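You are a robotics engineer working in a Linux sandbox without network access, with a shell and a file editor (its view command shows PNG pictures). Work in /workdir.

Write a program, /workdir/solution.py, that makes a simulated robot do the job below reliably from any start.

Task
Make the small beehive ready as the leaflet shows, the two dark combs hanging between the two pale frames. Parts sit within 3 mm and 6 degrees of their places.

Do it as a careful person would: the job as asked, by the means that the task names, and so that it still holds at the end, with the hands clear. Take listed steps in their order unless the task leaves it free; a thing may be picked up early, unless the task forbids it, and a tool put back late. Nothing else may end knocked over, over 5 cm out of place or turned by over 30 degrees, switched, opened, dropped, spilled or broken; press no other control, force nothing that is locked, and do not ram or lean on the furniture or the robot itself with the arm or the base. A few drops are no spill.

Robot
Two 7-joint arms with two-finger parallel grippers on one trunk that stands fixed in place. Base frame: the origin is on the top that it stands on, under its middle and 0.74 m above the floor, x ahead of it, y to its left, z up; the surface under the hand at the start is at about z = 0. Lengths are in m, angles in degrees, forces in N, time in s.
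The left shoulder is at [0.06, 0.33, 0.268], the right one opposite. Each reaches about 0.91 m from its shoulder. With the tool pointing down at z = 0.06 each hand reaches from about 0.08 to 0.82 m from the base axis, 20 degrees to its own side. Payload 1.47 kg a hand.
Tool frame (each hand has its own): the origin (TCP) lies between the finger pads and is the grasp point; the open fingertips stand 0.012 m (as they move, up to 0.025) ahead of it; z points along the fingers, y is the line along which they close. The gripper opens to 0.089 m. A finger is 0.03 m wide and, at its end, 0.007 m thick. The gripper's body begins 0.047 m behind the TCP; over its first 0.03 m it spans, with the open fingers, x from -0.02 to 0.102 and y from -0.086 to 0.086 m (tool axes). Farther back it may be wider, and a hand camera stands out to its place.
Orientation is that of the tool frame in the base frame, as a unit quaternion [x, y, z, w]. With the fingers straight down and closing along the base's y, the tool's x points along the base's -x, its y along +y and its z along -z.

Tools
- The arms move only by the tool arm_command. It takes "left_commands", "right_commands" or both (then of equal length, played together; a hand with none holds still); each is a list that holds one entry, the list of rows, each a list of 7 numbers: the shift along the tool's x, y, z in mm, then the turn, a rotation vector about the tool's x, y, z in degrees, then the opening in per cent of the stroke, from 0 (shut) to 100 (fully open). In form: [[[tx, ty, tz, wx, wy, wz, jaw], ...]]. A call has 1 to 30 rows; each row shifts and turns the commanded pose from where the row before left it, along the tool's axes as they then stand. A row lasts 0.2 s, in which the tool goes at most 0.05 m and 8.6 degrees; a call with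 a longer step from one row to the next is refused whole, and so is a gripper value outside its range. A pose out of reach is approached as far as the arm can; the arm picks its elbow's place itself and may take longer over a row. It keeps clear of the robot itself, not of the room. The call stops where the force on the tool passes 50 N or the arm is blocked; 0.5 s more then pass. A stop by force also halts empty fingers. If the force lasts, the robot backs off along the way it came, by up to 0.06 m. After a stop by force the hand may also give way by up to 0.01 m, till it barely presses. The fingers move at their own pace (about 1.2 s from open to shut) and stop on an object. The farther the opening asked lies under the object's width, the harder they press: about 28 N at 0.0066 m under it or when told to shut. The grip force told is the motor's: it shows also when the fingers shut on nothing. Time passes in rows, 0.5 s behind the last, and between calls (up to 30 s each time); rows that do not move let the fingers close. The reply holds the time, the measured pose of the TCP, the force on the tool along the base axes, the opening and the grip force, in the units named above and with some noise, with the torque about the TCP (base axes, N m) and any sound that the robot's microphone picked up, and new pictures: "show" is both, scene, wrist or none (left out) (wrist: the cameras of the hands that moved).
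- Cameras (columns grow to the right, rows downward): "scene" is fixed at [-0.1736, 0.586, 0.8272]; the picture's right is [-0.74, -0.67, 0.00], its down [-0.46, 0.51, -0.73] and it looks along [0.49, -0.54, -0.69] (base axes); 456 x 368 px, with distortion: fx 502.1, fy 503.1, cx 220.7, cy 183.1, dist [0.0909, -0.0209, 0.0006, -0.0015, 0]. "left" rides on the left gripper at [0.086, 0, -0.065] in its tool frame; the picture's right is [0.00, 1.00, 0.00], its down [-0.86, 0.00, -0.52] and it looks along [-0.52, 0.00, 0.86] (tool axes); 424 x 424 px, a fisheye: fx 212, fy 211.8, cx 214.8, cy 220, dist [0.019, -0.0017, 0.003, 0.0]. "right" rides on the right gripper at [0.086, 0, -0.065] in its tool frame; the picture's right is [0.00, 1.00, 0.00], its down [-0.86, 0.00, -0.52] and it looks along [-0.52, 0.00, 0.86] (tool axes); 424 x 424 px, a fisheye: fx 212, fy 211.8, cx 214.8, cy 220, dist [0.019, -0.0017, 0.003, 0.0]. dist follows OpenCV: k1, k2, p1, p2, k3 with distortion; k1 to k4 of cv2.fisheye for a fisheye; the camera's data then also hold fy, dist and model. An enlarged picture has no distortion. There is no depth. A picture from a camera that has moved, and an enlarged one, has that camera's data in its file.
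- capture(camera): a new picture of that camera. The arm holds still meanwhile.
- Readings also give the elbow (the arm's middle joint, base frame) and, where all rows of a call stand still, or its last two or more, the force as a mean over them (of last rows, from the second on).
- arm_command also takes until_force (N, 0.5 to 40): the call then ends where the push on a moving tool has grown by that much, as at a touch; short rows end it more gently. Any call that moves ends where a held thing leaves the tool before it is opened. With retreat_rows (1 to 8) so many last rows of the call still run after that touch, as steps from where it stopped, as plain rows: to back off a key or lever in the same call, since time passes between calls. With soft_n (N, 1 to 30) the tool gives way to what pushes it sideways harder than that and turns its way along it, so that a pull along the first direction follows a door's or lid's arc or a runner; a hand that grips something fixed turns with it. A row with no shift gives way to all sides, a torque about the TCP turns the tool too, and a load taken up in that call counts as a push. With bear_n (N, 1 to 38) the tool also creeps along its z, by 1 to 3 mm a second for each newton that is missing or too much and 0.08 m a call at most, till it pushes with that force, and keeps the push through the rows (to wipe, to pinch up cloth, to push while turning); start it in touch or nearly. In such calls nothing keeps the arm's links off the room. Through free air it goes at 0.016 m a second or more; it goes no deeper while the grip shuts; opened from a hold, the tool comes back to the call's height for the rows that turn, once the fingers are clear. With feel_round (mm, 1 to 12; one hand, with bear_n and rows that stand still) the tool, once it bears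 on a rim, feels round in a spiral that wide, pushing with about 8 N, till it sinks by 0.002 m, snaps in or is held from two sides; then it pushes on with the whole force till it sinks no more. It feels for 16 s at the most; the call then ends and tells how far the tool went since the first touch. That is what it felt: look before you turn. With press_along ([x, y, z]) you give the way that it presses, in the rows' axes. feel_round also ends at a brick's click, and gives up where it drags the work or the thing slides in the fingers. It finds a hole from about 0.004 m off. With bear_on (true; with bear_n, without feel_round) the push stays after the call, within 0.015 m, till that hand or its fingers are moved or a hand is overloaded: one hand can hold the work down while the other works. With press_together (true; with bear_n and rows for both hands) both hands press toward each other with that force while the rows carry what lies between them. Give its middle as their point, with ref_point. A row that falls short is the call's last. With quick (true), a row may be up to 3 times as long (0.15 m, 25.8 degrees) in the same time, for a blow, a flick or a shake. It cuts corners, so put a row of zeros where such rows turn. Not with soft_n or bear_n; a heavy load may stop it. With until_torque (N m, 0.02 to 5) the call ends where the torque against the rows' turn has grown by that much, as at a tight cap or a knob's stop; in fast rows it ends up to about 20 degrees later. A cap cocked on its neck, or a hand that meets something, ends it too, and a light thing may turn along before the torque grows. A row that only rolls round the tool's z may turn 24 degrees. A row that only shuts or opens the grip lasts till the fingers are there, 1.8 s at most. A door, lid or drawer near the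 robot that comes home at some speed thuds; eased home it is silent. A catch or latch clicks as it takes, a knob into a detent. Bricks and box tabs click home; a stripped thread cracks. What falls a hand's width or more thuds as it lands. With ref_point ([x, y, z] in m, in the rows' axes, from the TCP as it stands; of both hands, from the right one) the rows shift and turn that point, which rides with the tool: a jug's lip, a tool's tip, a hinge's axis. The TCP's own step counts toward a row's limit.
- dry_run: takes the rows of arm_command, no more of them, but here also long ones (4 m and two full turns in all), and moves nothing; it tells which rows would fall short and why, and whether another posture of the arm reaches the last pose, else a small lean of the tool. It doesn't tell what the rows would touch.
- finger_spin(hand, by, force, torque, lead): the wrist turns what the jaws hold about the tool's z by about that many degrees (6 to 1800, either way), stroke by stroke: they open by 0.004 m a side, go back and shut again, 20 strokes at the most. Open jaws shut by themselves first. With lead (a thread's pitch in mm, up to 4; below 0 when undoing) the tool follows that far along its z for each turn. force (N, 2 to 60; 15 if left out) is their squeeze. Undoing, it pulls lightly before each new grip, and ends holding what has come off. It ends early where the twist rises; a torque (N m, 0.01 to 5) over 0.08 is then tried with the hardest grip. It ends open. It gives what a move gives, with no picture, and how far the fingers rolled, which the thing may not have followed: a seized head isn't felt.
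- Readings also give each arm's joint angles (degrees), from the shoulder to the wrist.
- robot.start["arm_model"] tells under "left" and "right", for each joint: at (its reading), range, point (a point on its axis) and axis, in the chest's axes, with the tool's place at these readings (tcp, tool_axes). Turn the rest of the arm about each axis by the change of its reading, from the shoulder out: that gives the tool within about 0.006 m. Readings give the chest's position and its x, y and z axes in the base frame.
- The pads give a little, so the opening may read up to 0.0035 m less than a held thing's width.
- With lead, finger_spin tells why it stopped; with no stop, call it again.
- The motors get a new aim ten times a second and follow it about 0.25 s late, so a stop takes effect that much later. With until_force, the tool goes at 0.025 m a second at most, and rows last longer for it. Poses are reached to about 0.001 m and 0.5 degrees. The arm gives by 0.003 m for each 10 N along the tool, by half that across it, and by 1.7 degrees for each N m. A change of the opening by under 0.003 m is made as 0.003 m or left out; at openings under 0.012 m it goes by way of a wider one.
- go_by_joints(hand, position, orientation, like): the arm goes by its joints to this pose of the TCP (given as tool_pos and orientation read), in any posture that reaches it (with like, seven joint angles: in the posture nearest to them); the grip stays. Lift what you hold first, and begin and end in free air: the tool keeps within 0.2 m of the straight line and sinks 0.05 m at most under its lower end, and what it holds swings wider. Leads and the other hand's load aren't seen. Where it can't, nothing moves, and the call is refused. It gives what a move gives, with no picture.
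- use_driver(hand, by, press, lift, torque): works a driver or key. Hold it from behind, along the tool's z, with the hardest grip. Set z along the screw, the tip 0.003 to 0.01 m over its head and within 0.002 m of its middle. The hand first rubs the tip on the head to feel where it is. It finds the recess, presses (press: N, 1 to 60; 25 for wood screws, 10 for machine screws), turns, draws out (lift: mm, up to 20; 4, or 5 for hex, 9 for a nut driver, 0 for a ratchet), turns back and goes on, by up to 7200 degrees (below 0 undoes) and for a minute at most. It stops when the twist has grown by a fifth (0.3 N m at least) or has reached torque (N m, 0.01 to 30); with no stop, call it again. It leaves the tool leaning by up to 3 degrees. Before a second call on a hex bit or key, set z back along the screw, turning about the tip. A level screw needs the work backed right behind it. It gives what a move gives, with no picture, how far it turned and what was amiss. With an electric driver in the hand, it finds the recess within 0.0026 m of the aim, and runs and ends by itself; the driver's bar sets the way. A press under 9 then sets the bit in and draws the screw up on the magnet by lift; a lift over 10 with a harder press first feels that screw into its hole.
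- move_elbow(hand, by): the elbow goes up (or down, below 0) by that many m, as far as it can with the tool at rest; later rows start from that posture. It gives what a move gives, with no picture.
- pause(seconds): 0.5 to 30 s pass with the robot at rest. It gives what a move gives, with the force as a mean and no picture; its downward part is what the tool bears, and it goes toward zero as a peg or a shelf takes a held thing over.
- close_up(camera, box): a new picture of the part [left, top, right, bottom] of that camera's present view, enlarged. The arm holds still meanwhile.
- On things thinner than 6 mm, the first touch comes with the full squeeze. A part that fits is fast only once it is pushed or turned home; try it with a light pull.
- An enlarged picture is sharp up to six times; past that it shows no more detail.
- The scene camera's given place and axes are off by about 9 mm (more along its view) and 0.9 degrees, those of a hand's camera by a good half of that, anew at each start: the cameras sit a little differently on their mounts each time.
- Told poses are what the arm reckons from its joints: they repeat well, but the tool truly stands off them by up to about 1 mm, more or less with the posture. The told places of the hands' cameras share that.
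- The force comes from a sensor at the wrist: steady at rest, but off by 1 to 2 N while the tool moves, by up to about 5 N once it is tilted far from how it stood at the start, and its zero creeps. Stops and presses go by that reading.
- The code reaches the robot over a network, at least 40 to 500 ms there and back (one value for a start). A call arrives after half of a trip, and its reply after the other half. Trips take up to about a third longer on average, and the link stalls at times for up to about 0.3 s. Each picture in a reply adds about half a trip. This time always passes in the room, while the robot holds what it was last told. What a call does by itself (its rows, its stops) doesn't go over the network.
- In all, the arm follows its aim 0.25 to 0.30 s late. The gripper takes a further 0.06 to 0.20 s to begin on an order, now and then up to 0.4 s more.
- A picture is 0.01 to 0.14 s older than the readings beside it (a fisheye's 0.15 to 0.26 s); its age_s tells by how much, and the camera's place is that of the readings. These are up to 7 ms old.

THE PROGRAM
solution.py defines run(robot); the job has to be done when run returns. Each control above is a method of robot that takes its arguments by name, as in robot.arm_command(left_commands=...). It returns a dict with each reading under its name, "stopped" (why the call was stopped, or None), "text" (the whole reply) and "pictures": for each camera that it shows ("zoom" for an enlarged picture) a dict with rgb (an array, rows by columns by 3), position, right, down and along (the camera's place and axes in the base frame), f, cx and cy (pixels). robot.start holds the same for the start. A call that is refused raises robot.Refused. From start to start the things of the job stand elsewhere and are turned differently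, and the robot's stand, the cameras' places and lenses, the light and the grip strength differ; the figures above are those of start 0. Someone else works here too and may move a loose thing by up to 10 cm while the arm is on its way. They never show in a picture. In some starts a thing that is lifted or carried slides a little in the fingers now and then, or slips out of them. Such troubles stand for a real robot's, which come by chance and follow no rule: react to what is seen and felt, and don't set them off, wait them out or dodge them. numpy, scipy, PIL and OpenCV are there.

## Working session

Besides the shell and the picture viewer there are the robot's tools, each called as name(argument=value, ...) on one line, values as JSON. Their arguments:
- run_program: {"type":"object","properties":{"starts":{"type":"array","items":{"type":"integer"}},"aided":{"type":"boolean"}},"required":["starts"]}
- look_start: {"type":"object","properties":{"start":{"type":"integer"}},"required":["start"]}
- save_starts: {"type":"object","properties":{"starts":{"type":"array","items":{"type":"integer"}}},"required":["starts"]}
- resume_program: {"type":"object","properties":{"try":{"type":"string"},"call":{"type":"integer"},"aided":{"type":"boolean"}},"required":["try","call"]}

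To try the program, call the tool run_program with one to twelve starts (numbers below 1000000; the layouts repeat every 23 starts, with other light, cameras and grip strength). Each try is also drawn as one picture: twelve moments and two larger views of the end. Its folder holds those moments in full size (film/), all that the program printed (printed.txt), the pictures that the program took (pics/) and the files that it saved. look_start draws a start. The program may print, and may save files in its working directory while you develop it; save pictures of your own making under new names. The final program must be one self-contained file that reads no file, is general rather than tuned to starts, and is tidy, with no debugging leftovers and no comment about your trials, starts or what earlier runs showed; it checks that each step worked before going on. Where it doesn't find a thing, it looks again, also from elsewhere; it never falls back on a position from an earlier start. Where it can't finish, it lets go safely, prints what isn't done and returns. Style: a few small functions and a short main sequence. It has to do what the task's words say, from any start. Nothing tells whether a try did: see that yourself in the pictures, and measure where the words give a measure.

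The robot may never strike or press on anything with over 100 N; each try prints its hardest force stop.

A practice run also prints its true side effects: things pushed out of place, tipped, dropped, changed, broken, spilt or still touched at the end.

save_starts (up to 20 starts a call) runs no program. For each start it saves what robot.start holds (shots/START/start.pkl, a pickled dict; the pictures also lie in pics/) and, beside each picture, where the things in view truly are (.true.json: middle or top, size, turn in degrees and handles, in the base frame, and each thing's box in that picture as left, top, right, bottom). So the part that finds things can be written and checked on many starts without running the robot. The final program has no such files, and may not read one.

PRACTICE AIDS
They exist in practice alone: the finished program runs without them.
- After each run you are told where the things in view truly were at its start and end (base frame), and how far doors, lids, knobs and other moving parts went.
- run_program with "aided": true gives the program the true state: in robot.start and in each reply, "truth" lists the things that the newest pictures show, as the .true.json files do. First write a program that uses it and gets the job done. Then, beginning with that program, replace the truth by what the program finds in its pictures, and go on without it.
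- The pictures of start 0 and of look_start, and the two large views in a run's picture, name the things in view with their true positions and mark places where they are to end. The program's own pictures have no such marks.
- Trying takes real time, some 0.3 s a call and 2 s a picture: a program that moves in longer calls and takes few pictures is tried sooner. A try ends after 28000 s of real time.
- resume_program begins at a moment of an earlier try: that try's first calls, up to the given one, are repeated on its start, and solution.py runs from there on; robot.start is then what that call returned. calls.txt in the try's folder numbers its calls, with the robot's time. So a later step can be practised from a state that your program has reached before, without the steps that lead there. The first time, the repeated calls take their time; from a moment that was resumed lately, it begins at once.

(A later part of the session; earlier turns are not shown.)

```bash
cd /workdir; cat src/c_vision.py
```

```text
# ---------------------------------------------------------------- seeing

# Red, green and blue as multiples of the table's, and how much the tint may differ from that.
COLOURS = {
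    "green": ((0.62, 0.85, 0.83), (0.45, 0.11, 0.10)),
    "yellow": ((1.37, 1.23, 0.58), (0.35, 0.12, 0.22)),
    "comb": ((1.37, 0.81, 0.62), (0.30, 0.13, 0.10)),
    "red": ((1.04, 0.51, 0.49), (0.30, 0.18, 0.10)),
    "pale": ((1.45, 1.40, 1.19), (0.17, 0.08, 0.06)),
    "cork": ((1.07, 0.93, 0.72), (0.22, 0.06, 0.07)),
    "metal": ((0.92, 0.99, 1.10), (0.30, 0.05, 0.05)),
    "shade": ((0.41, 0.42, 0.43), (0.30, 0.06, 0.07)),
    "wax": ((1.15, 1.05, 0.66), (0.25, 0.08, 0.10)),
    "brood": ((0.62, 0.42, 0.30), (0.30, 0.12, 0.12)),
    "white": ((1.45, 1.52, 1.62), (0.18, 0.04, 0.04)),
    "paper": ((1.20, 1.23, 1.30), (0.30, 0.04, 0.04)),
}
CELL = 3
GRID = np.stack(np.meshgrid(np.arange(-90, 800, CELL), np.arange(-960, 880, CELL), [0],
                            indexing="ij"), -1)[:, :, 0]


def sample(image, pixels):
    return cv2.remap(image, pixels.astype(np.float32), None, cv2.INTER_LINEAR,
                     borderMode=cv2.BORDER_REPLICATE)


def strength_of(slope):
    return np.clip(slope / 0.05 - 0.25, 0, 1)


def direction(across):
    """Which of eight directions is nearest to each of these."""
    return np.rint(np.arctan2(across[:, 1], across[:, 0]) * 8 / np.pi).astype(int) % 8


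class Camera:
    """What is learnt of a hand camera: how it truly sits, and how it sees the table."""

    def __init__(self):
        self.mount, self.table = np.eye(4), None

    def tint(self, rgb):
        """Brightness, red over green and green over blue, as logarithms against the table."""
        logs = np.log((np.minimum(rgb, 255) / self.table + 0.1) / 1.1)
        return np.float32(logs @ [[1 / 3, 1, 0], [1 / 3, -1, 1], [1 / 3, 0, -1]])


class View:
    """One picture, with the hand as it then stood."""

    def __init__(self, picture, camera, hand):
        self.rgb, self.camera, self.hand = picture["rgb"], camera, hand
        axes = np.transpose([picture[k] for k in ("right", "down", "along")])
        self.told = pose(np.multiply(picture["position"], 1000), Rotation.from_matrix(axes).as_matrix())
        self.fisheye = picture["dist"] if picture.get("model") == "fisheye" else None
        self.focal = np.array([picture["f"], picture.get("fy", picture["f"])])
        self.centre = np.array([picture["cx"], picture["cy"]]) - 0.5

    @property
    def T(self):
        return self.told @ self.camera.mount

    def carried(self, hand):
        """The picture as if taken where the hand is now, to measure what the hand holds."""
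        self.told, self.hand = hand.T @ inv(self.hand.T) @ self.told, hand
        return self

    @cached_property
    def tint(self):
        return self.camera.tint(cv2.GaussianBlur(np.float32(self.rgb), (0, 0), 0.7))

    @cached_property
    def ridges(self):
        """The strength of the picture's edges, for each of eight directions."""
        down, right = np.gradient(self.tint * np.float32((1, 1.5, 1.5)), axis=(0, 1))
        pixels, layers = np.indices(self.rgb.shape[:2])[::-1].transpose(1, 2, 0), []
        for angle in np.arange(8) * np.pi / 8:
            way = np.float32([np.cos(angle), np.sin(angle)])
            slope, other = (norm(right * a + down * b, axis=2) for a, b in (way, way[::-1] * (-1, 1)))
            peak = (slope > sample(slope, pixels - way)) & (slope >= sample(slope, pixels + way))
            layers.append(strength_of(slope) * (peak & (other < 0.6 * slope)))
        return np.dstack(layers)

    def nearness(self, blur):
        """How near each pixel is to an edge of each direction."""
        return np.minimum(cv2.GaussianBlur(self.ridges, (0, 0), blur) * 2.5 * blur, 1)

    def surprise(self, blur):
        """The nearness, less what is usual round there."""
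        return self.nearness(blur) - cv2.GaussianBlur(self.nearness(blur), (0, 0), 20) - 0.05

    def likeness(self, colours, leeway=1):
        """How much each pixel looks like one of the colours named."""
        apart = [(self.tint - self.camera.tint(self.camera.table * ratio)) / spread / leeway
                 for ratio, spread in map(COLOURS.get, colours.split())]
        return np.float32(np.exp(-0.5 * np.square(apart).sum(-1).min(0)))

    def project(self, points):
        local = apply(inv(self.T), points)
        flat, depth = local[..., :2], local[..., 2:]
        if self.fisheye is None:
            return self.centre + self.focal * flat / np.maximum(depth, 1)
        off = norm(flat, axis=-1, keepdims=True) + 1e-9
        angle = np.arctan2(off, depth)
        bent = angle * np.polyval([*self.fisheye[::-1], 1], angle ** 2)
        return self.centre + self.focal * flat * bent / off

    def backdrop(self, things):
        """For each pixel, which thing it should show (0 for none, 1 for the hand) and how far away."""
        size = self.rgb.shape[1::-1]
        flat = (np.dstack(np.meshgrid(*[np.arange(1.5, n, 4) for n in size])) - self.centre) / self.focal
        off = norm(flat, axis=2, keepdims=True) + 1e-9
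        angle = np.arctan(off) if self.fisheye is None else off / np.polyval([*self.fisheye[::-1], 1], off ** 2)
        far = apply(self.T, 2000 * np.dstack([flat / off * np.sin(angle), np.cos(angle)]).reshape(-1, 3))
        hidden = np.array([np.zeros(len(far)), *[thing.hides(self.T[:3, 3], far) for thing in (self.hand, *things)]])
        return [cv2.resize(image.reshape(flat.shape[:2]), size, interpolation=cv2.INTER_NEAREST)
                for image in (np.uint8(hidden.argmax(0)), np.float32(2000 - 2000 * hidden.max(0)))]

    def inside(self, pixels):
        middle = (np.array(self.rgb.shape[1::-1]) - 1) / 2
        inside = (abs(pixels - middle) < middle - 3).all(-1)
        if self.fisheye is not None:
            inside &= norm(pixels - self.centre, axis=-1) < 1.09 * self.focal[0]
        return inside

    def index(self, pixels):
        """The nearest row and column."""
        return tuple(np.rint(pixels[..., 1 - i]).astype(int).clip(0, self.rgb.shape[i] - 1) for i in (0, 1))

    def sees(self, points, depth):
        """Whether points lie in front of the backdrop, and the index of their pixels."""
        pixels = self.project(points)
        index = self.index(pixels)
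        return self.inside(pixels) & (norm(points - self.T[:3, 3], axis=1) < depth[index] + 5), index

    def uncovered(self, things):
        """A mask of the pixels that show neither the hand nor one of these things,
        but for the low ones that other things may lie on or under."""
        mask = np.ones(self.rgb.shape[:2], np.float32)
        for thing in (self.hand, *things):
            for outline, heights, _, _, T in thing.shape.solids:
                if thing.shape not in (HOLDER, BUNG) or heights[1] > 20:
                    ring = np.linspace(outline, np.roll(outline, 1, 0), 4).reshape(-1, 2)
                    points = apply(thing.T @ T, [(*p, z) for p in ring for z in heights])
                    pixels = self.project(points).clip(-2000, 2000).round().astype(np.int32)
                    cv2.fillConvexPoly(mask, cv2.convexHull(pixels), 0)
        return mask


def table_colour(views):
    """The commonest colour in the middle of the work place."""
    points = GRID[50:210:3, 200:440:3]
    pixels = np.concatenate([sample(v.rgb, at)[v.inside(at)] for v in views
                             for at in [v.project(points)]]) + 1.0
    colour = np.median(pixels, axis=0)
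    for _ in range(5):
        logs = np.log(pixels / colour)
        apart = abs(logs - 0.8 * logs.mean(1, keepdims=True)).sum(1)
        colour = np.median(pixels[apart < np.median(apart)], axis=0)
    return colour


def colour_map(views, masks, colour, z):
    """How much each place at this height looks like the colour, over all views."""
    points = GRID + (0, 0, z)
    total, weights = 0, 0.1
    for view, mask in zip(views, masks):
        pixels, rays = view.project(points), view.T[:3, 3] - points
        weight = view.inside(pixels) * sample(mask, pixels) * (rays[..., 2] / norm(rays, axis=-1)) ** 6
        total = total + weight * sample(view.likeness(colour), pixels)
        weights = weights + weight
    return np.float32(total / weights)


def stencil(outlines, yaw, size):
    """A filter that answers to a colour inside the outlines and none of it just round them."""
    image = np.zeros((2 * size + 1,) * 2, np.uint8)
    for outline in outlines:
        cells = outline @ turn("z", yaw)[:2, :2].T / CELL + size
        cv2.fillConvexPoly(image, np.int32(cells[:, ::-1] * 16), 1, shift=4)
    ring = cv2.dilate(image, np.ones((7, 7), np.uint8)) - image
    return np.float32(image / image.sum() - ring / ring.sum())


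def suggest(shape, views, known, yaws):
    """The likeliest poses of a shape on the table, by its colour patches, each with its score."""
    masks = [view.uncovered(known) for view in views]
    maps = [colour_map(views, masks, *patch) for patch in shape.patches]
    size = int(shape.radius * 1.2 / CELL) + 5
    found, best = [], []
    for yaw in yaws:
        score = sum(cv2.filter2D(image, -1, stencil(outlines, yaw, size), borderType=cv2.BORDER_CONSTANT)
                    for image, outlines in zip(maps, shape.patches.values())) / len(maps)
        peaks = np.argwhere((score == cv2.dilate(score, np.ones((9, 9)))) & (score > 0.08))
        found += [(score[i, j], GRID[i, j], yaw) for i, j in peaks]
    for score, place, yaw in sorted(found, key=lambda f: -f[0]):
        if len(best) == 6 or best and score < best[0][0] / 2:
            break
        if all(norm(place - other) > 20 or abs(wrap(yaw - turned, shape.period)) > 45 for _, other, turned in best):
            best.append((score, place, yaw))
    return [(score, shift(*place) @ turn("z", yaw) @ rest) for score, place, yaw in best for rest in shape.rests]


class Trace:
    """A thing's edge points that a view should show, and the picture's edges across them."""

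    def __init__(self, thing, view, others):
        self.thing, self.view, shape = thing, view, thing.shape
        eye = view.T[:3, 3]
        seen = np.flatnonzero(shape.facing(apply(inv(thing.T), eye)))
        seen = seen[view.inside(view.project(apply(thing.T, shape.points[seen])))]
        outside = apply(thing.T, shape.points + 0.3 * (shape.left + shape.right))
        for cover in (thing, view.hand, *others):
            seen = seen[cover.hides(eye, outside[seen]) == 0]
        self.points = shape.points[seen]
        self.pixels = view.project(apply(thing.T, self.points))
        along = view.project(apply(thing.T, self.points + shape.ways[seen])) - self.pixels
        self.along = along / (norm(along, axis=1, keepdims=True) + 1e-9)
        self.across = self.along[:, ::-1] * (-1, 1)

    def offsets(self):
        """How far across its edge each point has come since the trace was made."""
        now = self.view.project(apply(self.thing.T, self.points))
        return ((now - self.pixels) * self.across).sum(1)

    def support(self, poses, weights, blur):
        """For each pose, the weight of the points that then lie near an edge of their direction."""
        used = np.flatnonzero(weights)
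        pixels = self.view.index(self.view.project(apply(poses, self.points[used])))
        return self.view.nearness(blur)[(*pixels, direction(self.across[used]))] @ weights[used]

    def edges(self, reach):
        """Strength and place of the edges along each point's normal, by half pixels."""
        steps = np.arange(-2 * reach - 2, 2 * reach + 3) / 2
        line = self.pixels[:, None] + self.across[:, None] * steps[:, None]
        tint = sum(sample(self.view.tint, line + k * self.along[:, None]) for k in (-1.5, 0, 1.5)) / 3
        slope = norm((tint[:, 2:] - tint[:, :-2]) * (1, 1.5, 1.5), axis=2)
        strength = strength_of(slope[:, 1:-1]) * (slope[:, 1:-1] >= np.maximum(slope[:, :-2], slope[:, 2:]))
        peaks = np.log(slope + 1e-6) + 1.5 * tint[:, 1:-1, 0]     # a logarithm moves edges to their dark side
        before, here, after = peaks[:, :-2], peaks[:, 1:-1], peaks[:, 2:]
        beside = (before - after) / np.minimum(before - 2 * here + after, -1e-6) / 4
        return strength, steps[2:-2] + beside.clip(-1.5, 1.5)


def traces(thing, views, others):
    return [trace for view in views for trace in [Trace(thing, view, others)] if len(trace.points)]


def linearise(place, state, marks):
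    """How the marks' offsets change with each entry of the state."""
    columns = []
    for nudge in np.eye(len(state)) * 0.01:
        place(state + nudge)
        columns.append(np.concatenate([mark.offsets() for mark in marks]) / 0.01)
    place(state)
    return np.array(columns)


def importance(slopes):
    """Weights that sum to one and favour the points which alone fix some part of the pose."""
    leverage = (slopes * np.linalg.solve(slopes @ slopes.T + 30 * np.eye(len(slopes)), slopes)).sum(0)
    return (leverage / leverage.sum() + 1 / len(leverage)) / 2


def search(marks, slopes, moves, effort):
    """The state, within about two units each way, that puts the most points on edges."""
    random = np.random.default_rng(0)
    weights = importance(slopes)
    picks = np.bincount(np.searchsorted(np.cumsum(weights), np.arange(0.002, 1, 0.005)), minlength=len(weights))
    picks = np.split(picks, np.cumsum([len(mark.points) for mark in marks]))
    size = np.percentile(norm(slopes, axis=0), 90)
    states = np.zeros((1, 6))
    for scale, count in ((2.3, 60 * effort), (0.5, effort), (0.2, effort), (0.07, effort)):
        steps = random.uniform(-scale, scale, (count, len(states), 6))
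        steps[0] = 0
        states = (states + steps).reshape(-1, 6)
        poses = moves(states)
        score = sum(mark.support(poses, pick, max(1, size * min(scale, 0.6) / 3)) for mark, pick in zip(marks, picks))
        states = states[np.argsort(0.004 * (states ** 2).sum(1) - score / 200)[:25]]
    return states[0]


def settle(marks, slopes, state, reach, firmness):
    """The step that draws the points to their nearest edges, and the share that then lies on one."""
    strength, places = (np.concatenate(a) for a in zip(*[mark.edges(reach) for mark in marks]))
    best = np.argmax(strength * np.exp(-(places / reach) ** 2), axis=1)
    strength, places = (a[np.arange(len(a)), best] for a in (strength, places))
    step = np.zeros(len(state))
    for _ in range(6):
        weights = strength / (1 + ((step @ slopes - places) / (reach / 4)) ** 2)
        step = np.linalg.solve(slopes * weights @ slopes.T + firmness * np.eye(len(state)),
                               slopes * weights @ places - firmness * state)
    return step, strength * np.exp(-(step @ slopes - places) ** 2) @ importance(slopes)


def fit(thing, views, spread, others=(), axes=None, effort=60, camera=None):
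    """Fit the thing's pose, and a camera's mount if given, to the views. The pose may be off by
    spread along and about axes (upright ones through its middle); with no effort to search, by a
    fifth of that. Gives the share of edges met, or nan if too few are in view."""
    start, axes = thing.T, shift(*thing.middle) if axes is None else axes
    mount = camera and camera.mount
    others = [other for other in others if other is not thing]

    def moves(states):
        return axes @ twist(states[..., :6] * spread) @ inv(axes) @ start

    def place(state):
        thing.T = moves(state)
        if camera:
            camera.mount = mount @ twist(state[6:] * (15, 15, 15, 2.5, 2.5, 2.5))

    state, share = np.zeros(12 if camera else 6), 0
    for reach in [0] * (effort > 0) + [3, 2, 2]:
        marks = traces(thing, views, others)
        if sum(len(mark.points) for mark in marks) < 25:
            return np.nan
        slopes = linearise(place, state, marks)
        if reach:
            step, share = settle(marks, slopes, state, reach, 1 if effort else 25)
        else:
            step = search(marks, slopes, moves, effort)
        state = state + step
        place(state)
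    return share


def nearest(views, place, count=4):
    return sorted(views, key=lambda view: norm(view.T[:2, 3] - place[:2]))[:count]


def find(thing, views, known, yaws=None):
    """Look for a thing in views from above. Gives the share of its edges met."""
    step = 5 if thing.shape.radius > 100 else 18
    best = 0, 0, None
    for score, thing.T in suggest(thing.shape, views, known, yaws or range(0, thing.shape.period, step)):
        share = fit(thing, nearest(views, thing.middle), (5, 5, 3, 0, 0, 0.6 * step), known, effort=20)
        if score * share ** 2 > best[0] and room(thing, known) > -8:
            best = score * share ** 2, share, thing.T
    _, share, thing.T = best
    return share


def calibrate(camera, hive, close, wide):
    """Learn which way round the hive stands, and how a camera sits, so that its views of the hive agree."""
    options, corners = [], hive.shape.points[::50]
    for start in [shift(z=-hive.T[2, 3]) @ hive.T @ turn("z", yaw) for yaw in (0, 180)]:
        shares, seen = 0, []
        for view in close:
            hive.T = start
            shares += np.nan_to_num(fit(hive, [view], (6, 6, 4, 0.4, 0.4, 1), effort=200))
            seen.append(inv(view.T) @ hive.T)
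        options.append((shares, start, seen))
    _, start, seen = max(options, key=lambda option: option[0])

    def misses(state):
        camera.mount, hive.T = twist(state[:6]), start @ shift(*state[6:8]) @ turn("z", state[8])
        apart = [apply(view.T @ T, corners) - apply(hive.T, corners) for view, T in zip(close, seen)]
        return np.r_[np.ravel(apart), state[:6] * (0.3, 0.3, 0.3, 4, 4, 4)]

    misses(least_squares(misses, np.zeros(9)).x)
    return fit(hive, close + wide, (10, 10, 0, 0, 0, 2.5), effort=0, camera=camera)


# ---------------------------------------------------------------- finding what has fallen

LOOKS = {COMB: "comb wax brood", FOUNDATION: "pale cork wax", EXCLUDER: "metal", TROUGH: "white paper shade",
         FLOAT: "cork", BUNG: "cork", SLIDE: "yellow", CAGE: "yellow", CROWN: "pale cork", ROOF: "metal red"}


class Evidence:
    """What views say of a thing that may lie in any way, on anything, within reach of a centre."""

    def __init__(self, shape, views, known, centre, reach):
        self.shape, self.views, self.random, self.pitch = shape, views, np.random.default_rng(0), reach / 40
        self.low = np.maximum(centre - reach, (-np.inf, -np.inf, -2 - 1.5 * self.pitch))
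        ranges = map(np.arange, self.low, np.minimum(centre + reach, (np.inf, np.inf, 220)), [self.pitch] * 3)
        grid = np.stack(np.meshgrid(*ranges, indexing="ij"), -1)
        backdrops = [view.backdrop(known) for view in views]
        self.depths, self.points, self.size = [depth for _, depth in backdrops], grid.reshape(-1, 3), grid.shape[:3]
        self.odds = np.mean([self.colour_odds(view, *backdrop) for view, backdrop in zip(views, backdrops)], axis=0)
        self.surprises = {blur: [view.surprise(blur) for view in views] for blur in (4, 1.5)}
        self.odds[self.points[:, 2] < -2] = -3
        for thing in known:
            for near in np.array_split(np.flatnonzero(thing.distance_to_box(self.points) < 0), 30):
                self.odds[near[thing.distance(self.points[near]) < -2]] = -3
        self.likely = np.maximum(self.odds + 0.1, 0.001) ** 2 / (0.1 + norm((self.points - centre)[:, :2], axis=1) / reach)
        jutting = np.min([shape.distance(shape.points + side) for side in (shape.left, shape.right)], axis=0) > 0.3
        lengths = np.cumsum(shape.shown * jutting)
        self.rim = np.searchsorted(lengths, self.random.uniform(0, lengths[-1], 250))

    def colour_odds(self, view, behind, depth):
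        """How much each point's colour speaks for the thing, against what is known to lie behind it."""
        like = view.likeness(LOOKS[self.shape], (1.6, 1.3, 1.3))
        usual = ((np.bincount(behind.flat, like.flat) + 30) / (np.bincount(behind.flat) + 600)).clip(0.05, 0.55)[behind]
        odds = like * np.log(0.55 / usual) + (1 - like) * np.log(0.45 / (1 - usual))
        seen, pixels = view.sees(self.points, depth)
        return seen * odds[pixels]

    def colours(self, poses):
        cells = np.rint((apply(poses, self.shape.skin) - self.low) / self.pitch).astype(int)
        return self.odds[np.ravel_multi_index(np.moveaxis(cells, -1, 0), self.size, "clip")].mean(-1)

    def edges(self, poses, blur):
        shape, rim, total = self.shape, self.rim, 0
        points, ahead = (apply(poses, p[rim]) for p in (shape.points, shape.points + shape.ways))
        for view, depth, surprise in zip(self.views, self.depths, self.surprises[blur]):
            used = np.nonzero(shape.facing(inv(poses)[:, :3] @ view.T[:, 3], rim))
            along = view.project(ahead[used]) - view.project(points[used])
            seen, pixels = view.sees(points[used], depth)
            met = surprise[(*pixels, direction(along[:, ::-1] * (-1, 1)))]
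            total = total + np.bincount(used[0], seen * met, len(poses))
        return total / len(self.views) / shape.facing(np.array([500, 400, 600]), rim).sum()

    def ranked(self, poses, blur):
        batches = np.array_split(poses, 1 + len(poses) // 500)
        return np.argsort(np.concatenate([-self.colours(some) - 5 * self.edges(some, blur) for some in batches]))

    def guesses(self, count=2500):
        """Poses drawn where the colours are, more than half of them lying flat on some side."""
        random, shape = self.random, self.shape
        turns = Rotation.random(count, random).as_matrix()
        hull = ConvexHull(shape.points)
        sides = hull.equations[np.argmin(turns[:, 2] @ hull.equations[:, :3].T, axis=1), :3]
        leaning = np.cross(sides, turns[:, 2]) * (random.random((count, 1)) < 0.6)
        turns = turns @ Rotation.from_rotvec(-leaning * (1 + (leaning ** 2).sum(1, keepdims=True) / 5)).as_matrix()
        places = random.choice(self.points, count, p=self.likely / self.likely.sum())
        poses = pose(places, turns) @ pose(-random.choice(shape.skin, count))
        poses[:, 2, 3] -= np.minimum(apply(poses, shape.points[hull.vertices])[..., 2].min(1), 0)
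        return poses[np.argsort(-self.colours(poses))[:count // 5]]

    def best(self):
        """The best few poses, reached from many guesses by ever smaller steps."""
        poses, shape, best = np.concatenate([self.guesses() for _ in range(40)]), self.shape, []
        poses = poses[self.ranked(poses, 4)[:600]]
        for scale in np.geomspace(12, 1.5, 14):
            steps = self.random.normal(0, scale, (16, len(poses), 6)) * np.repeat((shape.radius / 100, 1), 3)
            steps[::2, :, 2:5], steps[0] = 0, 0
            middles = pose(apply(poses, [shape.middle])[:, 0])
            tries = twist(steps.reshape(-1, 6)).reshape(16, -1, 4, 4)
            tries = (middles @ tries @ inv(middles) @ poses).reshape(-1, 4, 4)
            order = self.ranked(tries, 4 if scale > 4 else 1.5)
            firsts = np.sort(np.unique(order % len(poses), return_index=True)[1])
            poses = tries[order[firsts[:int(0.85 * len(poses))]]]
        for T in poses:
            if len(best) < 10 and all(shape.distance(apply(inv(other) @ T, shape.points)).max() > 4 for other in best):
                best.append(T)
        return best


def footing(thing, known):
    """How far a thing's middle lies inside the points that it may rest on."""
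    points = thing.points
    near = [other for other in known if other.distance_to_box(points).min() < 4]
    feet = np.concatenate([points[points[:, 2] < 4], *[a.points[b.distance(a.points) < 4]
                                                       for other in near for a, b in permutations((thing, other))]])
    return min(((feet - thing.middle) @ turn("z", yaw)[0, :3]).max(initial=-20) for yaw in range(0, 360, 20))


def hunt(shape, views, known, centre, reach):
    """Look for a shape that may lie in any way, on anything. Gives the share of its edges met, and its pose."""
    evidence, thing, middle = Evidence(shape, views, known, centre, reach), Thing("", shape), pose(shape.middle)
    best = -np.inf, 0, pose(centre)
    for T, flip in product(evidence.best(), (np.eye(4), *[turn(axis, 180) for axis in "xyz"])):
        thing.T = T @ middle @ flip @ inv(middle)
        share = fit(thing, views, np.repeat((2, 150 / shape.radius), 3), known, effort=40)
        score = (4 * share + evidence.colours(thing.T[None])[0] + 2.7 * evidence.edges(thing.T[None], 1.5)[0]
                 + 0.1 * min(0, room(thing, known) + 2) + 0.06 * min(0, footing(thing, known)))
        if score > best[0]:
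            best = score, share, thing.T
    return best[1:]
```

```bash
cd /workdir; cat src/d_arm.py src/e_plan.py
```

```text
# ---------------------------------------------------------------- moving

class Trouble(Exception):
    """A step did not work as planned."""


class Slid(Trouble):
    """The load has moved in the fingers."""


class Refusal(Trouble):
    """There is no way for a move."""


class Chain:
    """An arm's joints: where they put the tool, and which angles reach a pose."""

    def __init__(self, model, chest, side):
        self.side, self.start, self.limits = side, np.radians(model["at"]), np.radians(model["range"])
        self.points = 1000 * np.add(model["point"], chest)
        self.axes = model["axis"] / norm(model["axis"], axis=1)[:, None]
        self.tool = pose(1000 * np.add(model["tcp"], chest),
                         Rotation.from_matrix(np.transpose(model["tool_axes"])).as_matrix())
        self.shoulder = self.points[0]
        self.neighbour = Thing("other arm", RESTING_ARM, shift(*self.shoulder * (1, -1, 0)))

    def forward(self, angles):
        """The tool's pose, and a point on each joint's axis with its direction."""
        turns = Rotation.from_rotvec(self.axes * (angles - self.start)[:, None]).as_matrix()
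        R, origin, points, axes = np.eye(3), np.zeros(3), [], []
        for part, point, axis in zip(turns, self.points, self.axes):
            points.append(R @ point + origin)
            axes.append(R @ axis)
            R = R @ part
            origin = points[-1] - R @ point
        return pose(origin, R) @ self.tool, np.array(points), np.array(axes)

    def straight(self, start, end):
        """Whether the tool goes nearly straight between these angles."""
        path = np.array([self.forward(angles)[0][:3, 3] for angles in np.linspace(start, end, 7)])
        return (norm(path - np.linspace(path[0], path[-1], 7), axis=1).max() < 120
                and path[:, 2].min() > path[[0, -1], 2].min() - 30)

    def seeds(self, goal):
        """Rough postures for a pose: elbow up, and near the shoulder also with the wrist turned over."""
        wrist = apply(goal, (0, 0, -250)) - self.shoulder
        bearing, yaw = np.arctan2(wrist[1], wrist[0]), np.arctan2(-goal[0, 1], goal[1, 1])
        turned = self.side * np.array([bearing, 0, 0, 0, 0, 0, bearing - yaw + np.pi])
        over = [(s, -0.3, -s, 2.8, 2.5 * s, -0.5, -2.5 * s) for s in SIDES if norm(wrist[:2]) < 230]
        return wrap(turned + [(0, 0, 0, 2.1, 0, 1, 0), *over], 2 * np.pi)

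    def solve(self, goal, angles):
        """Angles near these that reach the pose, well within the joints' ranges; else None."""
        weights = np.array([1, 1, 1, 1, 0.2, 1, 1] if abs(angles[4]) > 1.6 else [1, 1, 0.2, 1, 1, 1, 1])
        for _ in range(25):
            T, points, axes = self.forward(angles)
            miss = np.r_[(goal - T)[:3, 3] / 300,
                         Rotation.from_matrix(goal[:3, :3] @ T[:3, :3].T).as_rotvec()]
            if abs(miss).max() < 0.002:
                spare = np.minimum(angles - self.limits[:, 0], self.limits[:, 1] - angles)
                return angles if spare.min() > 0.08 else None
            slopes = np.r_[np.cross(axes, T[:3, 3] - points).T / 300, axes.T] * weights
            step = weights * (slopes.T @ np.linalg.solve(slopes @ slopes.T + 1e-3 * np.eye(6), miss))
            angles = angles + step * min(1, 0.5 / abs(step).max())
        return None


class Arm:
    """One arm with its camera. Its pose is that of its tool."""

    def __init__(self, robot, name, side):
        self.robot, self.name, self.side = robot, name, side
        self.chain = Chain(robot.start["arm_model"][name], robot.start["chest position"], -side)
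        self.camera, self.opening, self.load, self.grasp = Camera(), 89, None, None
        self.note(robot.start)
        self.first = View(robot.start["pictures"][name], self.camera, self.hand[0])

    def note(self, reply):
        position, orientation, gap, angles = (reply[f"{self.name}_{reading}"] for reading in (
            "tool_pos", "orientation", "finger_gap", "joint angles"))
        self.T = pose(np.multiply(position, 1000), Rotation.from_quat(orientation).as_matrix())
        self.gap, self.angles = 1000 * gap, np.radians(angles)
        self.hand = hand_at(self.T, self.gap)

    def movers(self, T):
        """The fingers, the wrist and the load, with the tool at T."""
        return [*hand_at(T, self.gap), *([Thing("load", self.load.shape, T @ self.load.local)] if self.load else [])]

    def call(self, control, **arguments):
        try:
            reply = getattr(self.robot, control)(**arguments)
        except self.robot.Refused as refusal:
            raise Refusal(f"the {self.name} arm refused to move: {refusal}") from refusal
        self.note(reply)
        if self.load and self.gap < self.grasp.width / 2:
            raise Trouble("it slipped out of the fingers")
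        return reply

    def play(self, rows, **options):
        """Play rows of shifts and turns. Tells whether nothing stopped them."""
        rows = [[*map(float, row), min(100, self.opening / 0.889)] for row in rows]
        return not any(self.call("arm_command", **{self.name + "_commands": [rows[i:i + 30]]}, **options)["stopped"]
                       for i in range(0, len(rows), 30))

    def move(self, goal, step=20, **options):
        """Go straight to a pose, so many mm a row. Tells whether nothing stopped the arm."""
        way = between(self.T, goal)
        count = 1 + int(max(norm(way[:3]) / step, norm(way[3:]) / 5))
        way /= count
        return self.play([[*way[:3] @ twist(way * i)[:3, :3], *way[3:]] for i in range(count)], **options)

    def slide(self, way, step=20, **options):
        return self.move(shift(*way) @ self.T, step, **options)

    def align(self, goal, point=(0, 0, 20)):
        """Come to a pose in free air, and bring this point of the tool to its place exactly.
        The motors take whole millimetres and half degrees."""
        free = self.move(goal)
        for _ in range(3):
            miss = between(self.T, goal)
            if free and abs(miss[3:]).max() > 0.35:
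                free = self.move(self.T @ twist(miss * (0, 0, 0, 0.6, 0.6, 0.6)))
        for _ in range(2):
            miss = apply(goal, point) - apply(self.T, point)
            if free and abs(miss[:2]).max() > 0.6:
                free = self.slide(miss.round())
        if not free or norm(between(self.T, goal)) > 4:
            raise Trouble(f"the {self.name} arm did not reach its place")

    def swing(self, angles):
        T = self.chain.forward(angles)[0]
        if self.call("go_by_joints", hand=self.name, position=(T[:3, 3] / 1000).tolist(),
                     orientation=Rotation.from_matrix(T[:3, :3]).as_quat().tolist(),
                     like=np.degrees(angles).tolist())["stopped"]:
            raise Trouble(f"the {self.name} arm met something")

    def jump(self, angles, splits=4):
        """Go to these joint angles; by halves where the way is bent or refused, at last by rows."""
        if not splits or self.chain.straight(self.angles, angles):
            with suppress(Refusal):
                return self.swing(angles)
        if splits:
            self.jump((self.angles + angles) / 2, splits - 1)
            self.jump(angles, splits - 1)
        elif not self.move(self.chain.forward(angles)[0]):
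            raise Trouble(f"the {self.name} arm met something")

    def feel(self):
        """Press down lightly and feel round for a hole."""
        self.play(np.zeros((2, 6)), bear_n=6, feel_round=3, press_along=(-self.T[2, :3]).tolist())

    def grip(self, opening):
        self.opening = opening
        self.play([np.zeros(6)])

    def look(self, points=None):
        """A picture taken at rest; enlarged round the points, if they fill only a part of it."""
        self.call("pause", seconds=0.5)
        half = np.inf
        if points is not None:
            pixels = self.first.project(apply(self.first.hand.T @ inv(self.T), points))
            low, high = pixels.min(0).clip(50, 374), pixels.max(0).clip(50, 374)
            half = max(35, (high - low).max() / 2 + 20)
        if half > 170:
            picture = self.robot.capture(camera=self.name)["pictures"][self.name]
        else:
            corners = np.r_[(low + high) / 2 - half, (low + high) / 2 + half].clip(0, 424)
            picture = self.robot.close_up(camera=self.name, box=corners.astype(int).tolist())["pictures"]["zoom"]
        return View(picture, self.camera, self.hand[0])

# ---------------------------------------------------------------- planning

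CARRY = 155     # whatever travels keeps above this height
HIGH = np.radians([-25, 0, 105, 0, 100])    # the middle joints in a high posture, tool down


def down(yaw, lean=0):
    """The tool pointing down; a positive lean puts its camera on the upper side."""
    return turn("z", yaw) @ turn("y", 180 + lean)


class Grasp:
    """The tool's pose on a part, given by where the middle of the fingertips lies."""

    def __init__(self, tips, width, cost=0, margin=6):
        self.T, self.width, self.cost = tips @ shift(z=-fingertip(width)), width, cost
        self.gap = max(14, round(width + margin))


def grasps(top, width, depth, yaws, leans, aside=0, margin=8, cost=0, T=np.eye(4)):
    """Grasps from above whose lowest corner reaches that deep under the point top."""
    return [Grasp(T @ shift(*top) @ shift(z=(15 - aside) * abs(np.sin(np.radians(lean))) - depth)
                  @ down(yaw, lean) @ shift(x=aside * np.sign(lean)), width, cost + max(lean, -1.5 * lean), margin)
            for yaw in yaws for lean in sorted({*leans, *np.negative(leans)})]


def room(mover, things):
    """The least distance from a thing to the table and to other things."""
    points = mover.points
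    least = points[:, 2].min()
    for thing in things:
        near = points[thing.distance_to_box(points) < 30]
        if len(near):
            theirs = thing.points[mover.distance_to_box(thing.points) < 30]
            least = min(least, thing.distance(near).min(), mover.distance(theirs).min(initial=30))
    return least


def hand_at(T, gap):
    return Thing("fingers", fingers_shape(round(gap)), T), Thing("wrist", WRIST, T)


def lowest(*things):
    return min(thing.points[:, 2].min() for thing in things)


def backed(T, gap):
    """The pose drawn back along the tool till the hand is over everything."""
    return T @ shift(z=-max(60, (CARRY - lowest(*hand_at(T, gap))) / max(0.25, -T[2, 2])))


def lifted(T, grasp, shape):
    """The pose raised till the hand and its load are over everything."""
    load = Thing("load", shape, T @ inv(grasp))
    return shift(z=max(25, CARRY - lowest(load, *hand_at(T, 20)))) @ T


def posture(chain, poses, bend=0.6):
    """The easiest (effort, last angles) with which the arm passes through these poses, bent at least so far."""
    best = np.inf, None
    for angles in chain.seeds(poses[0]):
        least = worst = 90 * (angles[5] < 0)
        for T in poses:
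            angles = chain.solve(T, angles) if worst < best[0] else None
            if angles is None or angles[3] < bend:
                break
            elbow, roll = np.degrees(angles[[3, 6]])
            worst = max(worst, least + max(elbow - 160, 140 - 2 * elbow, 0) + max(abs(roll) - 140, 0) / 3)
        else:
            best = min(best, (worst, angles), key=lambda way: way[0])
    return best


def strain(chain, poses, gap, things):
    """How awkward it is to pass through these poses; infinite where the arm can't."""
    effort, angles = posture(chain, poses, 0.95)
    if angles is None:
        return np.inf
    fingers, wrist = (min(room(part, [*things, chain.neighbour]) for part in parts)
                      for parts in zip(*[hand_at(T, gap) for T in poses]))
    if fingers < -1 or wrist < 4:
        return np.inf
    return effort + 3 * max(0, 8 - fingers) + 1.5 * max(0, 30 - wrist)


def approach(shape, T, grasp):
    """The tool's poses round a part at T: gripping, near, with the part lifted, and drawn back."""
    tool = T @ grasp.T
    return tool, tool @ shift(z=-50), lifted(tool, grasp.T, shape), backed(tool, grasp.gap)


def station(chain, shape, T, grasp, things):
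    """The strain of taking up or setting down a part at T."""
    if (T @ grasp.T)[2, 2] > -0.25 or room(hand_at(T @ grasp.T, grasp.width)[0], things) < -1:
        return np.inf
    return strain(chain, approach(shape, T, grasp), grasp.gap, things)


def choose(arms, shape, start, choices, goals, things, failed=()):
    """The easiest (strain, arm, grasp, goal) to bring a part from start to one of the goals."""
    best = np.inf, None, None, None
    for grasp, arm in product(sorted(choices, key=lambda g: g.cost), arms):
        cost = grasp.cost + 40 * failed.count((arm, grasp))
        if cost < best[0]:
            cost += station(arm.chain, shape, start, grasp, things)
        for goal in goals if cost < best[0] else ():
            total = cost + station(arm.chain, shape, goal, grasp, things)
            if total < best[0]:
                best = total, arm, grasp, goal
    return best


def free_spots(shape, T, things):
    """Poses on the bare table for a part that is tilted as in T, those between the arms first."""
    rest = shift(*-apply(T, shape.middle)[:2], -apply(T, shape.points)[:, 2].min()) @ T
    places = sorted(product(range(220, 521, 30), range(-420, 421, 30), [0]),
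                    key=lambda place: norm(np.subtract(place, (380, 0, 0))))
    gaps = np.min([thing.distance_to_box(places) for thing in things], axis=0)
    return [shift(*place) @ turn("z", yaw) @ rest
            for place in np.array(places)[gaps > shape.radius + 20][:24:3] for yaw in range(0, 360, 90)]


def clear(arm, start, end, things):
    """Whether the hand and its load keep high and free while the joints go from start to end."""
    floor = min(CARRY, lowest(*arm.movers(arm.T))) - 15
    for angles in np.linspace(start, end, 3 + int(abs(end - start).max() / 0.1))[1:-1]:
        movers = arm.movers(arm.chain.forward(angles)[0])
        if (lowest(*movers) < floor or min(room(mover, things) for mover in movers) < 12
                or room(movers[1], [arm.chain.neighbour]) < 0):
            return False
    return True


def route(arm, poses, things):
    """Joint angles that lead to the last pose, in a posture that suits them all."""
    end = posture(arm.chain, poses)[1]
    if end is None:
        raise Refusal(f"the {arm.name} arm can't reach there")
    ends = arm.angles, end
    raised = [arm.chain.solve(shift(z=90) @ arm.chain.forward(angles)[0], angles) for angles in ends]
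    high = [np.r_[angles[0], HIGH, angles[6]] for angles in ends]
    for stops in ([], raised[:1], raised[1:], raised, high[:1], high[1:], high,
                  [raised[0], *high], [*high, raised[1]], [raised[0], *high, raised[1]]):
        if all(angles is not None for angles in stops) and all(
                clear(arm, a, b, things) for a, b in zip([arm.angles, *stops], [*stops, end])):
            return [*stops, end]
    raise Refusal(f"the {arm.name} arm has no free way")


ALL_ROUND = range(0, 360, 30)
GRASPS = {
    EXCLUDER: grasps((0, 0, 98), 5, 24, (90, 270), (0, 12, 24)),
    TROUGH: grasps((0, 0, 97), 4.8, 24, (0, 180), (0, 12, 24)),
    FLOAT: grasps((0, 0, 90), 12, 20, (0, 90, 180, 270), (0, 12, 24), aside=5),
    COMB: grasps((0, 0, 88), 20, 16, (90, 270), (0, 10), margin=4),
    FOUNDATION: grasps((0, 0, 88), 18, 13, (90, 270), (0, 10), margin=4),
    CROWN: grasps((16.8, 0, 22.5), 15.5, 13, (90, 270), (0, 12, 24)),
    BUNG: grasps((0, 0, 20.5), 36, 12, ALL_ROUND, (0, 12, 24, 32), aside=7),
    CAGE: grasps((0, 0, 54), 24, 14, ALL_ROUND, (0, 12, 24, 32), aside=7),
    ROOF: grasps((0, 0, 57), 19, 17, (0, 180), (0, 12, 24)),
    SLIDE: [Grasp(shift(0, -22, 44) @ turn("x", lean) @ down(yaw), 14, abs(lean - 10) + (yaw == 270) * 40)
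            for lean in (0, 10, 20, 30) for yaw in (90, 270)],
}
SIDE_EDGES = [grasp for y in (-8, -18)
              for grasp in grasps((0, y, 15), 50, 12, (90, 270), (0, 12, 24, 36), margin=10, T=inv(ON_KNOB))]
PAD = np.array([(x, 0, -z) for x in range(-12, 13, 3) for z in range(2, 27, 3)])
LEANS = 0, 0, 8, -8, 18, -18, 30, -30, 45, -45


def pinches(part, things, seed):
    """Grasps of any kind that may lift a part from where it lies, the firmest first."""
    random, shape, found = np.random.default_rng(seed), part.shape, {}
    solids = [solid for solid in shape.solids if min(*np.ptp(solid[0], axis=0), np.ptp(solid[1])) > 2]
    for outline, heights, *_ in islice(cycle(solids), 12000):
        corners = np.array([(*corner, z) for corner in outline for z in heights])
        side = np.diff(outline, axis=0, append=outline[:1])[random.integers(len(outline))]
        y = np.r_[-side[1], side[0], 0] / norm(side) if random.random() < 0.7 else np.array([0, 0, random.choice(SIDES)])
        width, x = np.ptp(corners @ y), np.cross(y, -part.T[2, :3])
        if width > 70 or norm(x) < 0.5:
            continue
        spot, lean, margin = random.uniform(corners.min(0), corners.max(0)), *map(random.choice, (LEANS, (6, 10)))
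        x /= norm(x)
        tips = (pose(spot + y * ((corners.mean(0) - spot) @ y), np.c_[x, y, np.cross(x, y)])
                @ turn("y", lean) @ shift(*random.uniform((-10, 0, 0), (10, 0, 12))))
        touch = PAD[np.max([shape.distance(apply(tips, PAD + (0, s * (width / 2 - 0.6), 0))) for s in SIDES], axis=0) < 0]
        if len(touch) > 3:
            lever = norm(apply(tips, touch.mean(0)) - shape.skin.mean(0)) / (2 + norm(touch.std(0)))
            cost = 30 + 4 * lever + 200 / len(touch) + abs(lean) / 2 + 60 * (1 - norm(np.cross(y, part.T[2, :3]))) - 2 * margin
            found.setdefault((*y.round(1), lean), []).append(Grasp(tips, width, cost, margin))

    def free(grasp):
        wide, shut = (hand_at(part.T @ grasp.T, gap)[0] for gap in (grasp.gap, grasp.width + 1))
        return room(wide, [part, *things]) > 1.5 and room(shut, things) > 1 and room(shut, [part]) > -0.7

    return [grasp for kind in found.values()
            for grasp in islice(filter(free, sorted(kind, key=lambda grasp: grasp.cost)), 4)]


def offers(arms, shape, poses, choices, things, failed=()):
    """The (strain, arm, grasp) with which a part can be had at one of these poses, easiest first."""
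    found = [(grasp.cost + 40 * failed.count((arm, grasp))
              + min(station(arm.chain, shape, T, grasp, things) for T in poses), arm, grasp)
             for arm, grasp in product(arms, choices)]
    return sorted((offer for offer in found if offer[0] < np.inf), key=lambda offer: offer[0])


def meeting(giver, held, taker, grasp, things):
    """The easiest (strain, pose of the part) at which one hand can take it from the other."""
    across = giver.side * (grasp.T - held.T)[:3, 2]
    ahead = np.cross(across, (held.T + grasp.T)[:3, :3] @ (0.05, 0, -1))
    axes = np.array([ahead, across, np.cross(ahead, across)])
    upright = pose(axes=axes / norm(axes, axis=1)[:, None]) @ pose(-(held.T + grasp.T)[:3, 3] / 2)
    best = np.inf, None
    for x, yaw, tilt in product((380, 320), (0, -30, 30), (0, -20, 20)):
        T = shift(x, 0, 280) @ turn("z", yaw) @ turn("x", tilt) @ upright
        cost = 0
        for arm, own, other in ((giver, held, grasp), (taker, grasp, held)):
            if cost < best[0]:
                cost += strain(arm.chain, (T @ own.T, T @ own.T @ shift(z=-80)), own.gap,
                               [*things, *hand_at(T @ other.T, other.width)])
        if cost < best[0]:
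            best = cost, T
    return best


def apart(held, grasp):
    """Whether two hands have room on one part."""
    fingers, wrist = hand_at(shift(z=999) @ grasp.T, grasp.gap)
    other = hand_at(shift(z=999) @ held.T, held.gap)
    return room(fingers, other) > 0 and room(wrist, other) > 4


def choose_handover(givers, takers, things):
    """Of these offers, the easiest (strain, giver, its grasp, taker, its grasp, meeting)."""
    best = np.inf, None, None, None, None, None
    pairs = sorted(((a[0] + b[0], *a[1:], *b[1:]) for a, b in product(givers, takers) if a[1] is not b[1]),
                   key=lambda pair: pair[0])
    for cost, *hands in islice((pair for pair in pairs if apart(pair[2], pair[4])), 40):
        if cost + 15 < best[0]:
            more, T = meeting(*hands, things)
            if cost + more < best[0]:
                best = cost + more, *hands, T
    return best


def shoves(part, way, things):
    """The (cost, tool pose) of shut fingers on the table just behind a part, to push it this way."""
    unit = way / norm(way)
    behind = part.middle * (1, 1, 0) - unit * ((part.middle - part.points) @ unit).max() + (0, 0, 3)
    for lean, towards, yaw in product((0, 15, 30, 40), ALL_ROUND, ALL_ROUND):
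        if lean or not towards:
            T = turn("z", towards) @ turn("x", lean) @ down(yaw)
            points = hand_at(T, 0)[0].points
            low = points[points[:, 2] < points[:, 2].min() + 3].mean(0)
            starts = (pose(behind - low - unit * gap) for gap in (10, 20, 30, 40))
            start = next((start for start in starts if part.distance(apply(start, points)).min() > 3), None)
            if start is not None and room(hand_at(start @ T, 0)[0], things) > 0:
                yield lean, start @ T


def choose_push(arms, part, things):
    """The easiest (strain, arm, tool pose, way) to push a part to where it has more room."""
    ways = [length * turn("z", yaw)[:3, 0] for yaw in range(0, 360, 15) for length in (70, 120)]
    ends = part.middle + ways
    gaps = [thing.distance_to_box(ends) for thing in things if thing.shape is not STAND]
    gaps += [norm((ends - arm.chain.shoulder)[:, :2], axis=1) - 170 for arm in arms]
    crowding = 100 - np.min([*gaps, 250 - abs(ends[:, 0] - 350)], axis=0).clip(max=100)
    best, least = (np.inf, None, None, None), min(room(part, things), 0) - 1
    for base, way in sorted(zip(3 * crowding, ways), key=lambda option: option[0]):
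        steps = pose(np.linspace(0 * way, way, 9))
        if base + 50 < best[0] and all(room(Thing("", part.shape, step @ part.T), things) > least for step in steps):
            for (cost, T), arm in product(shoves(part, way, things), arms):
                if base + cost + 15 < best[0]:
                    cost += base + strain(arm.chain, [backed(T, 0), *steps[::2] @ T, backed(steps[-1] @ T, 0)], 0, things)
                    best = min(best, (cost, arm, T, way), key=lambda option: option[0])
    return best
```

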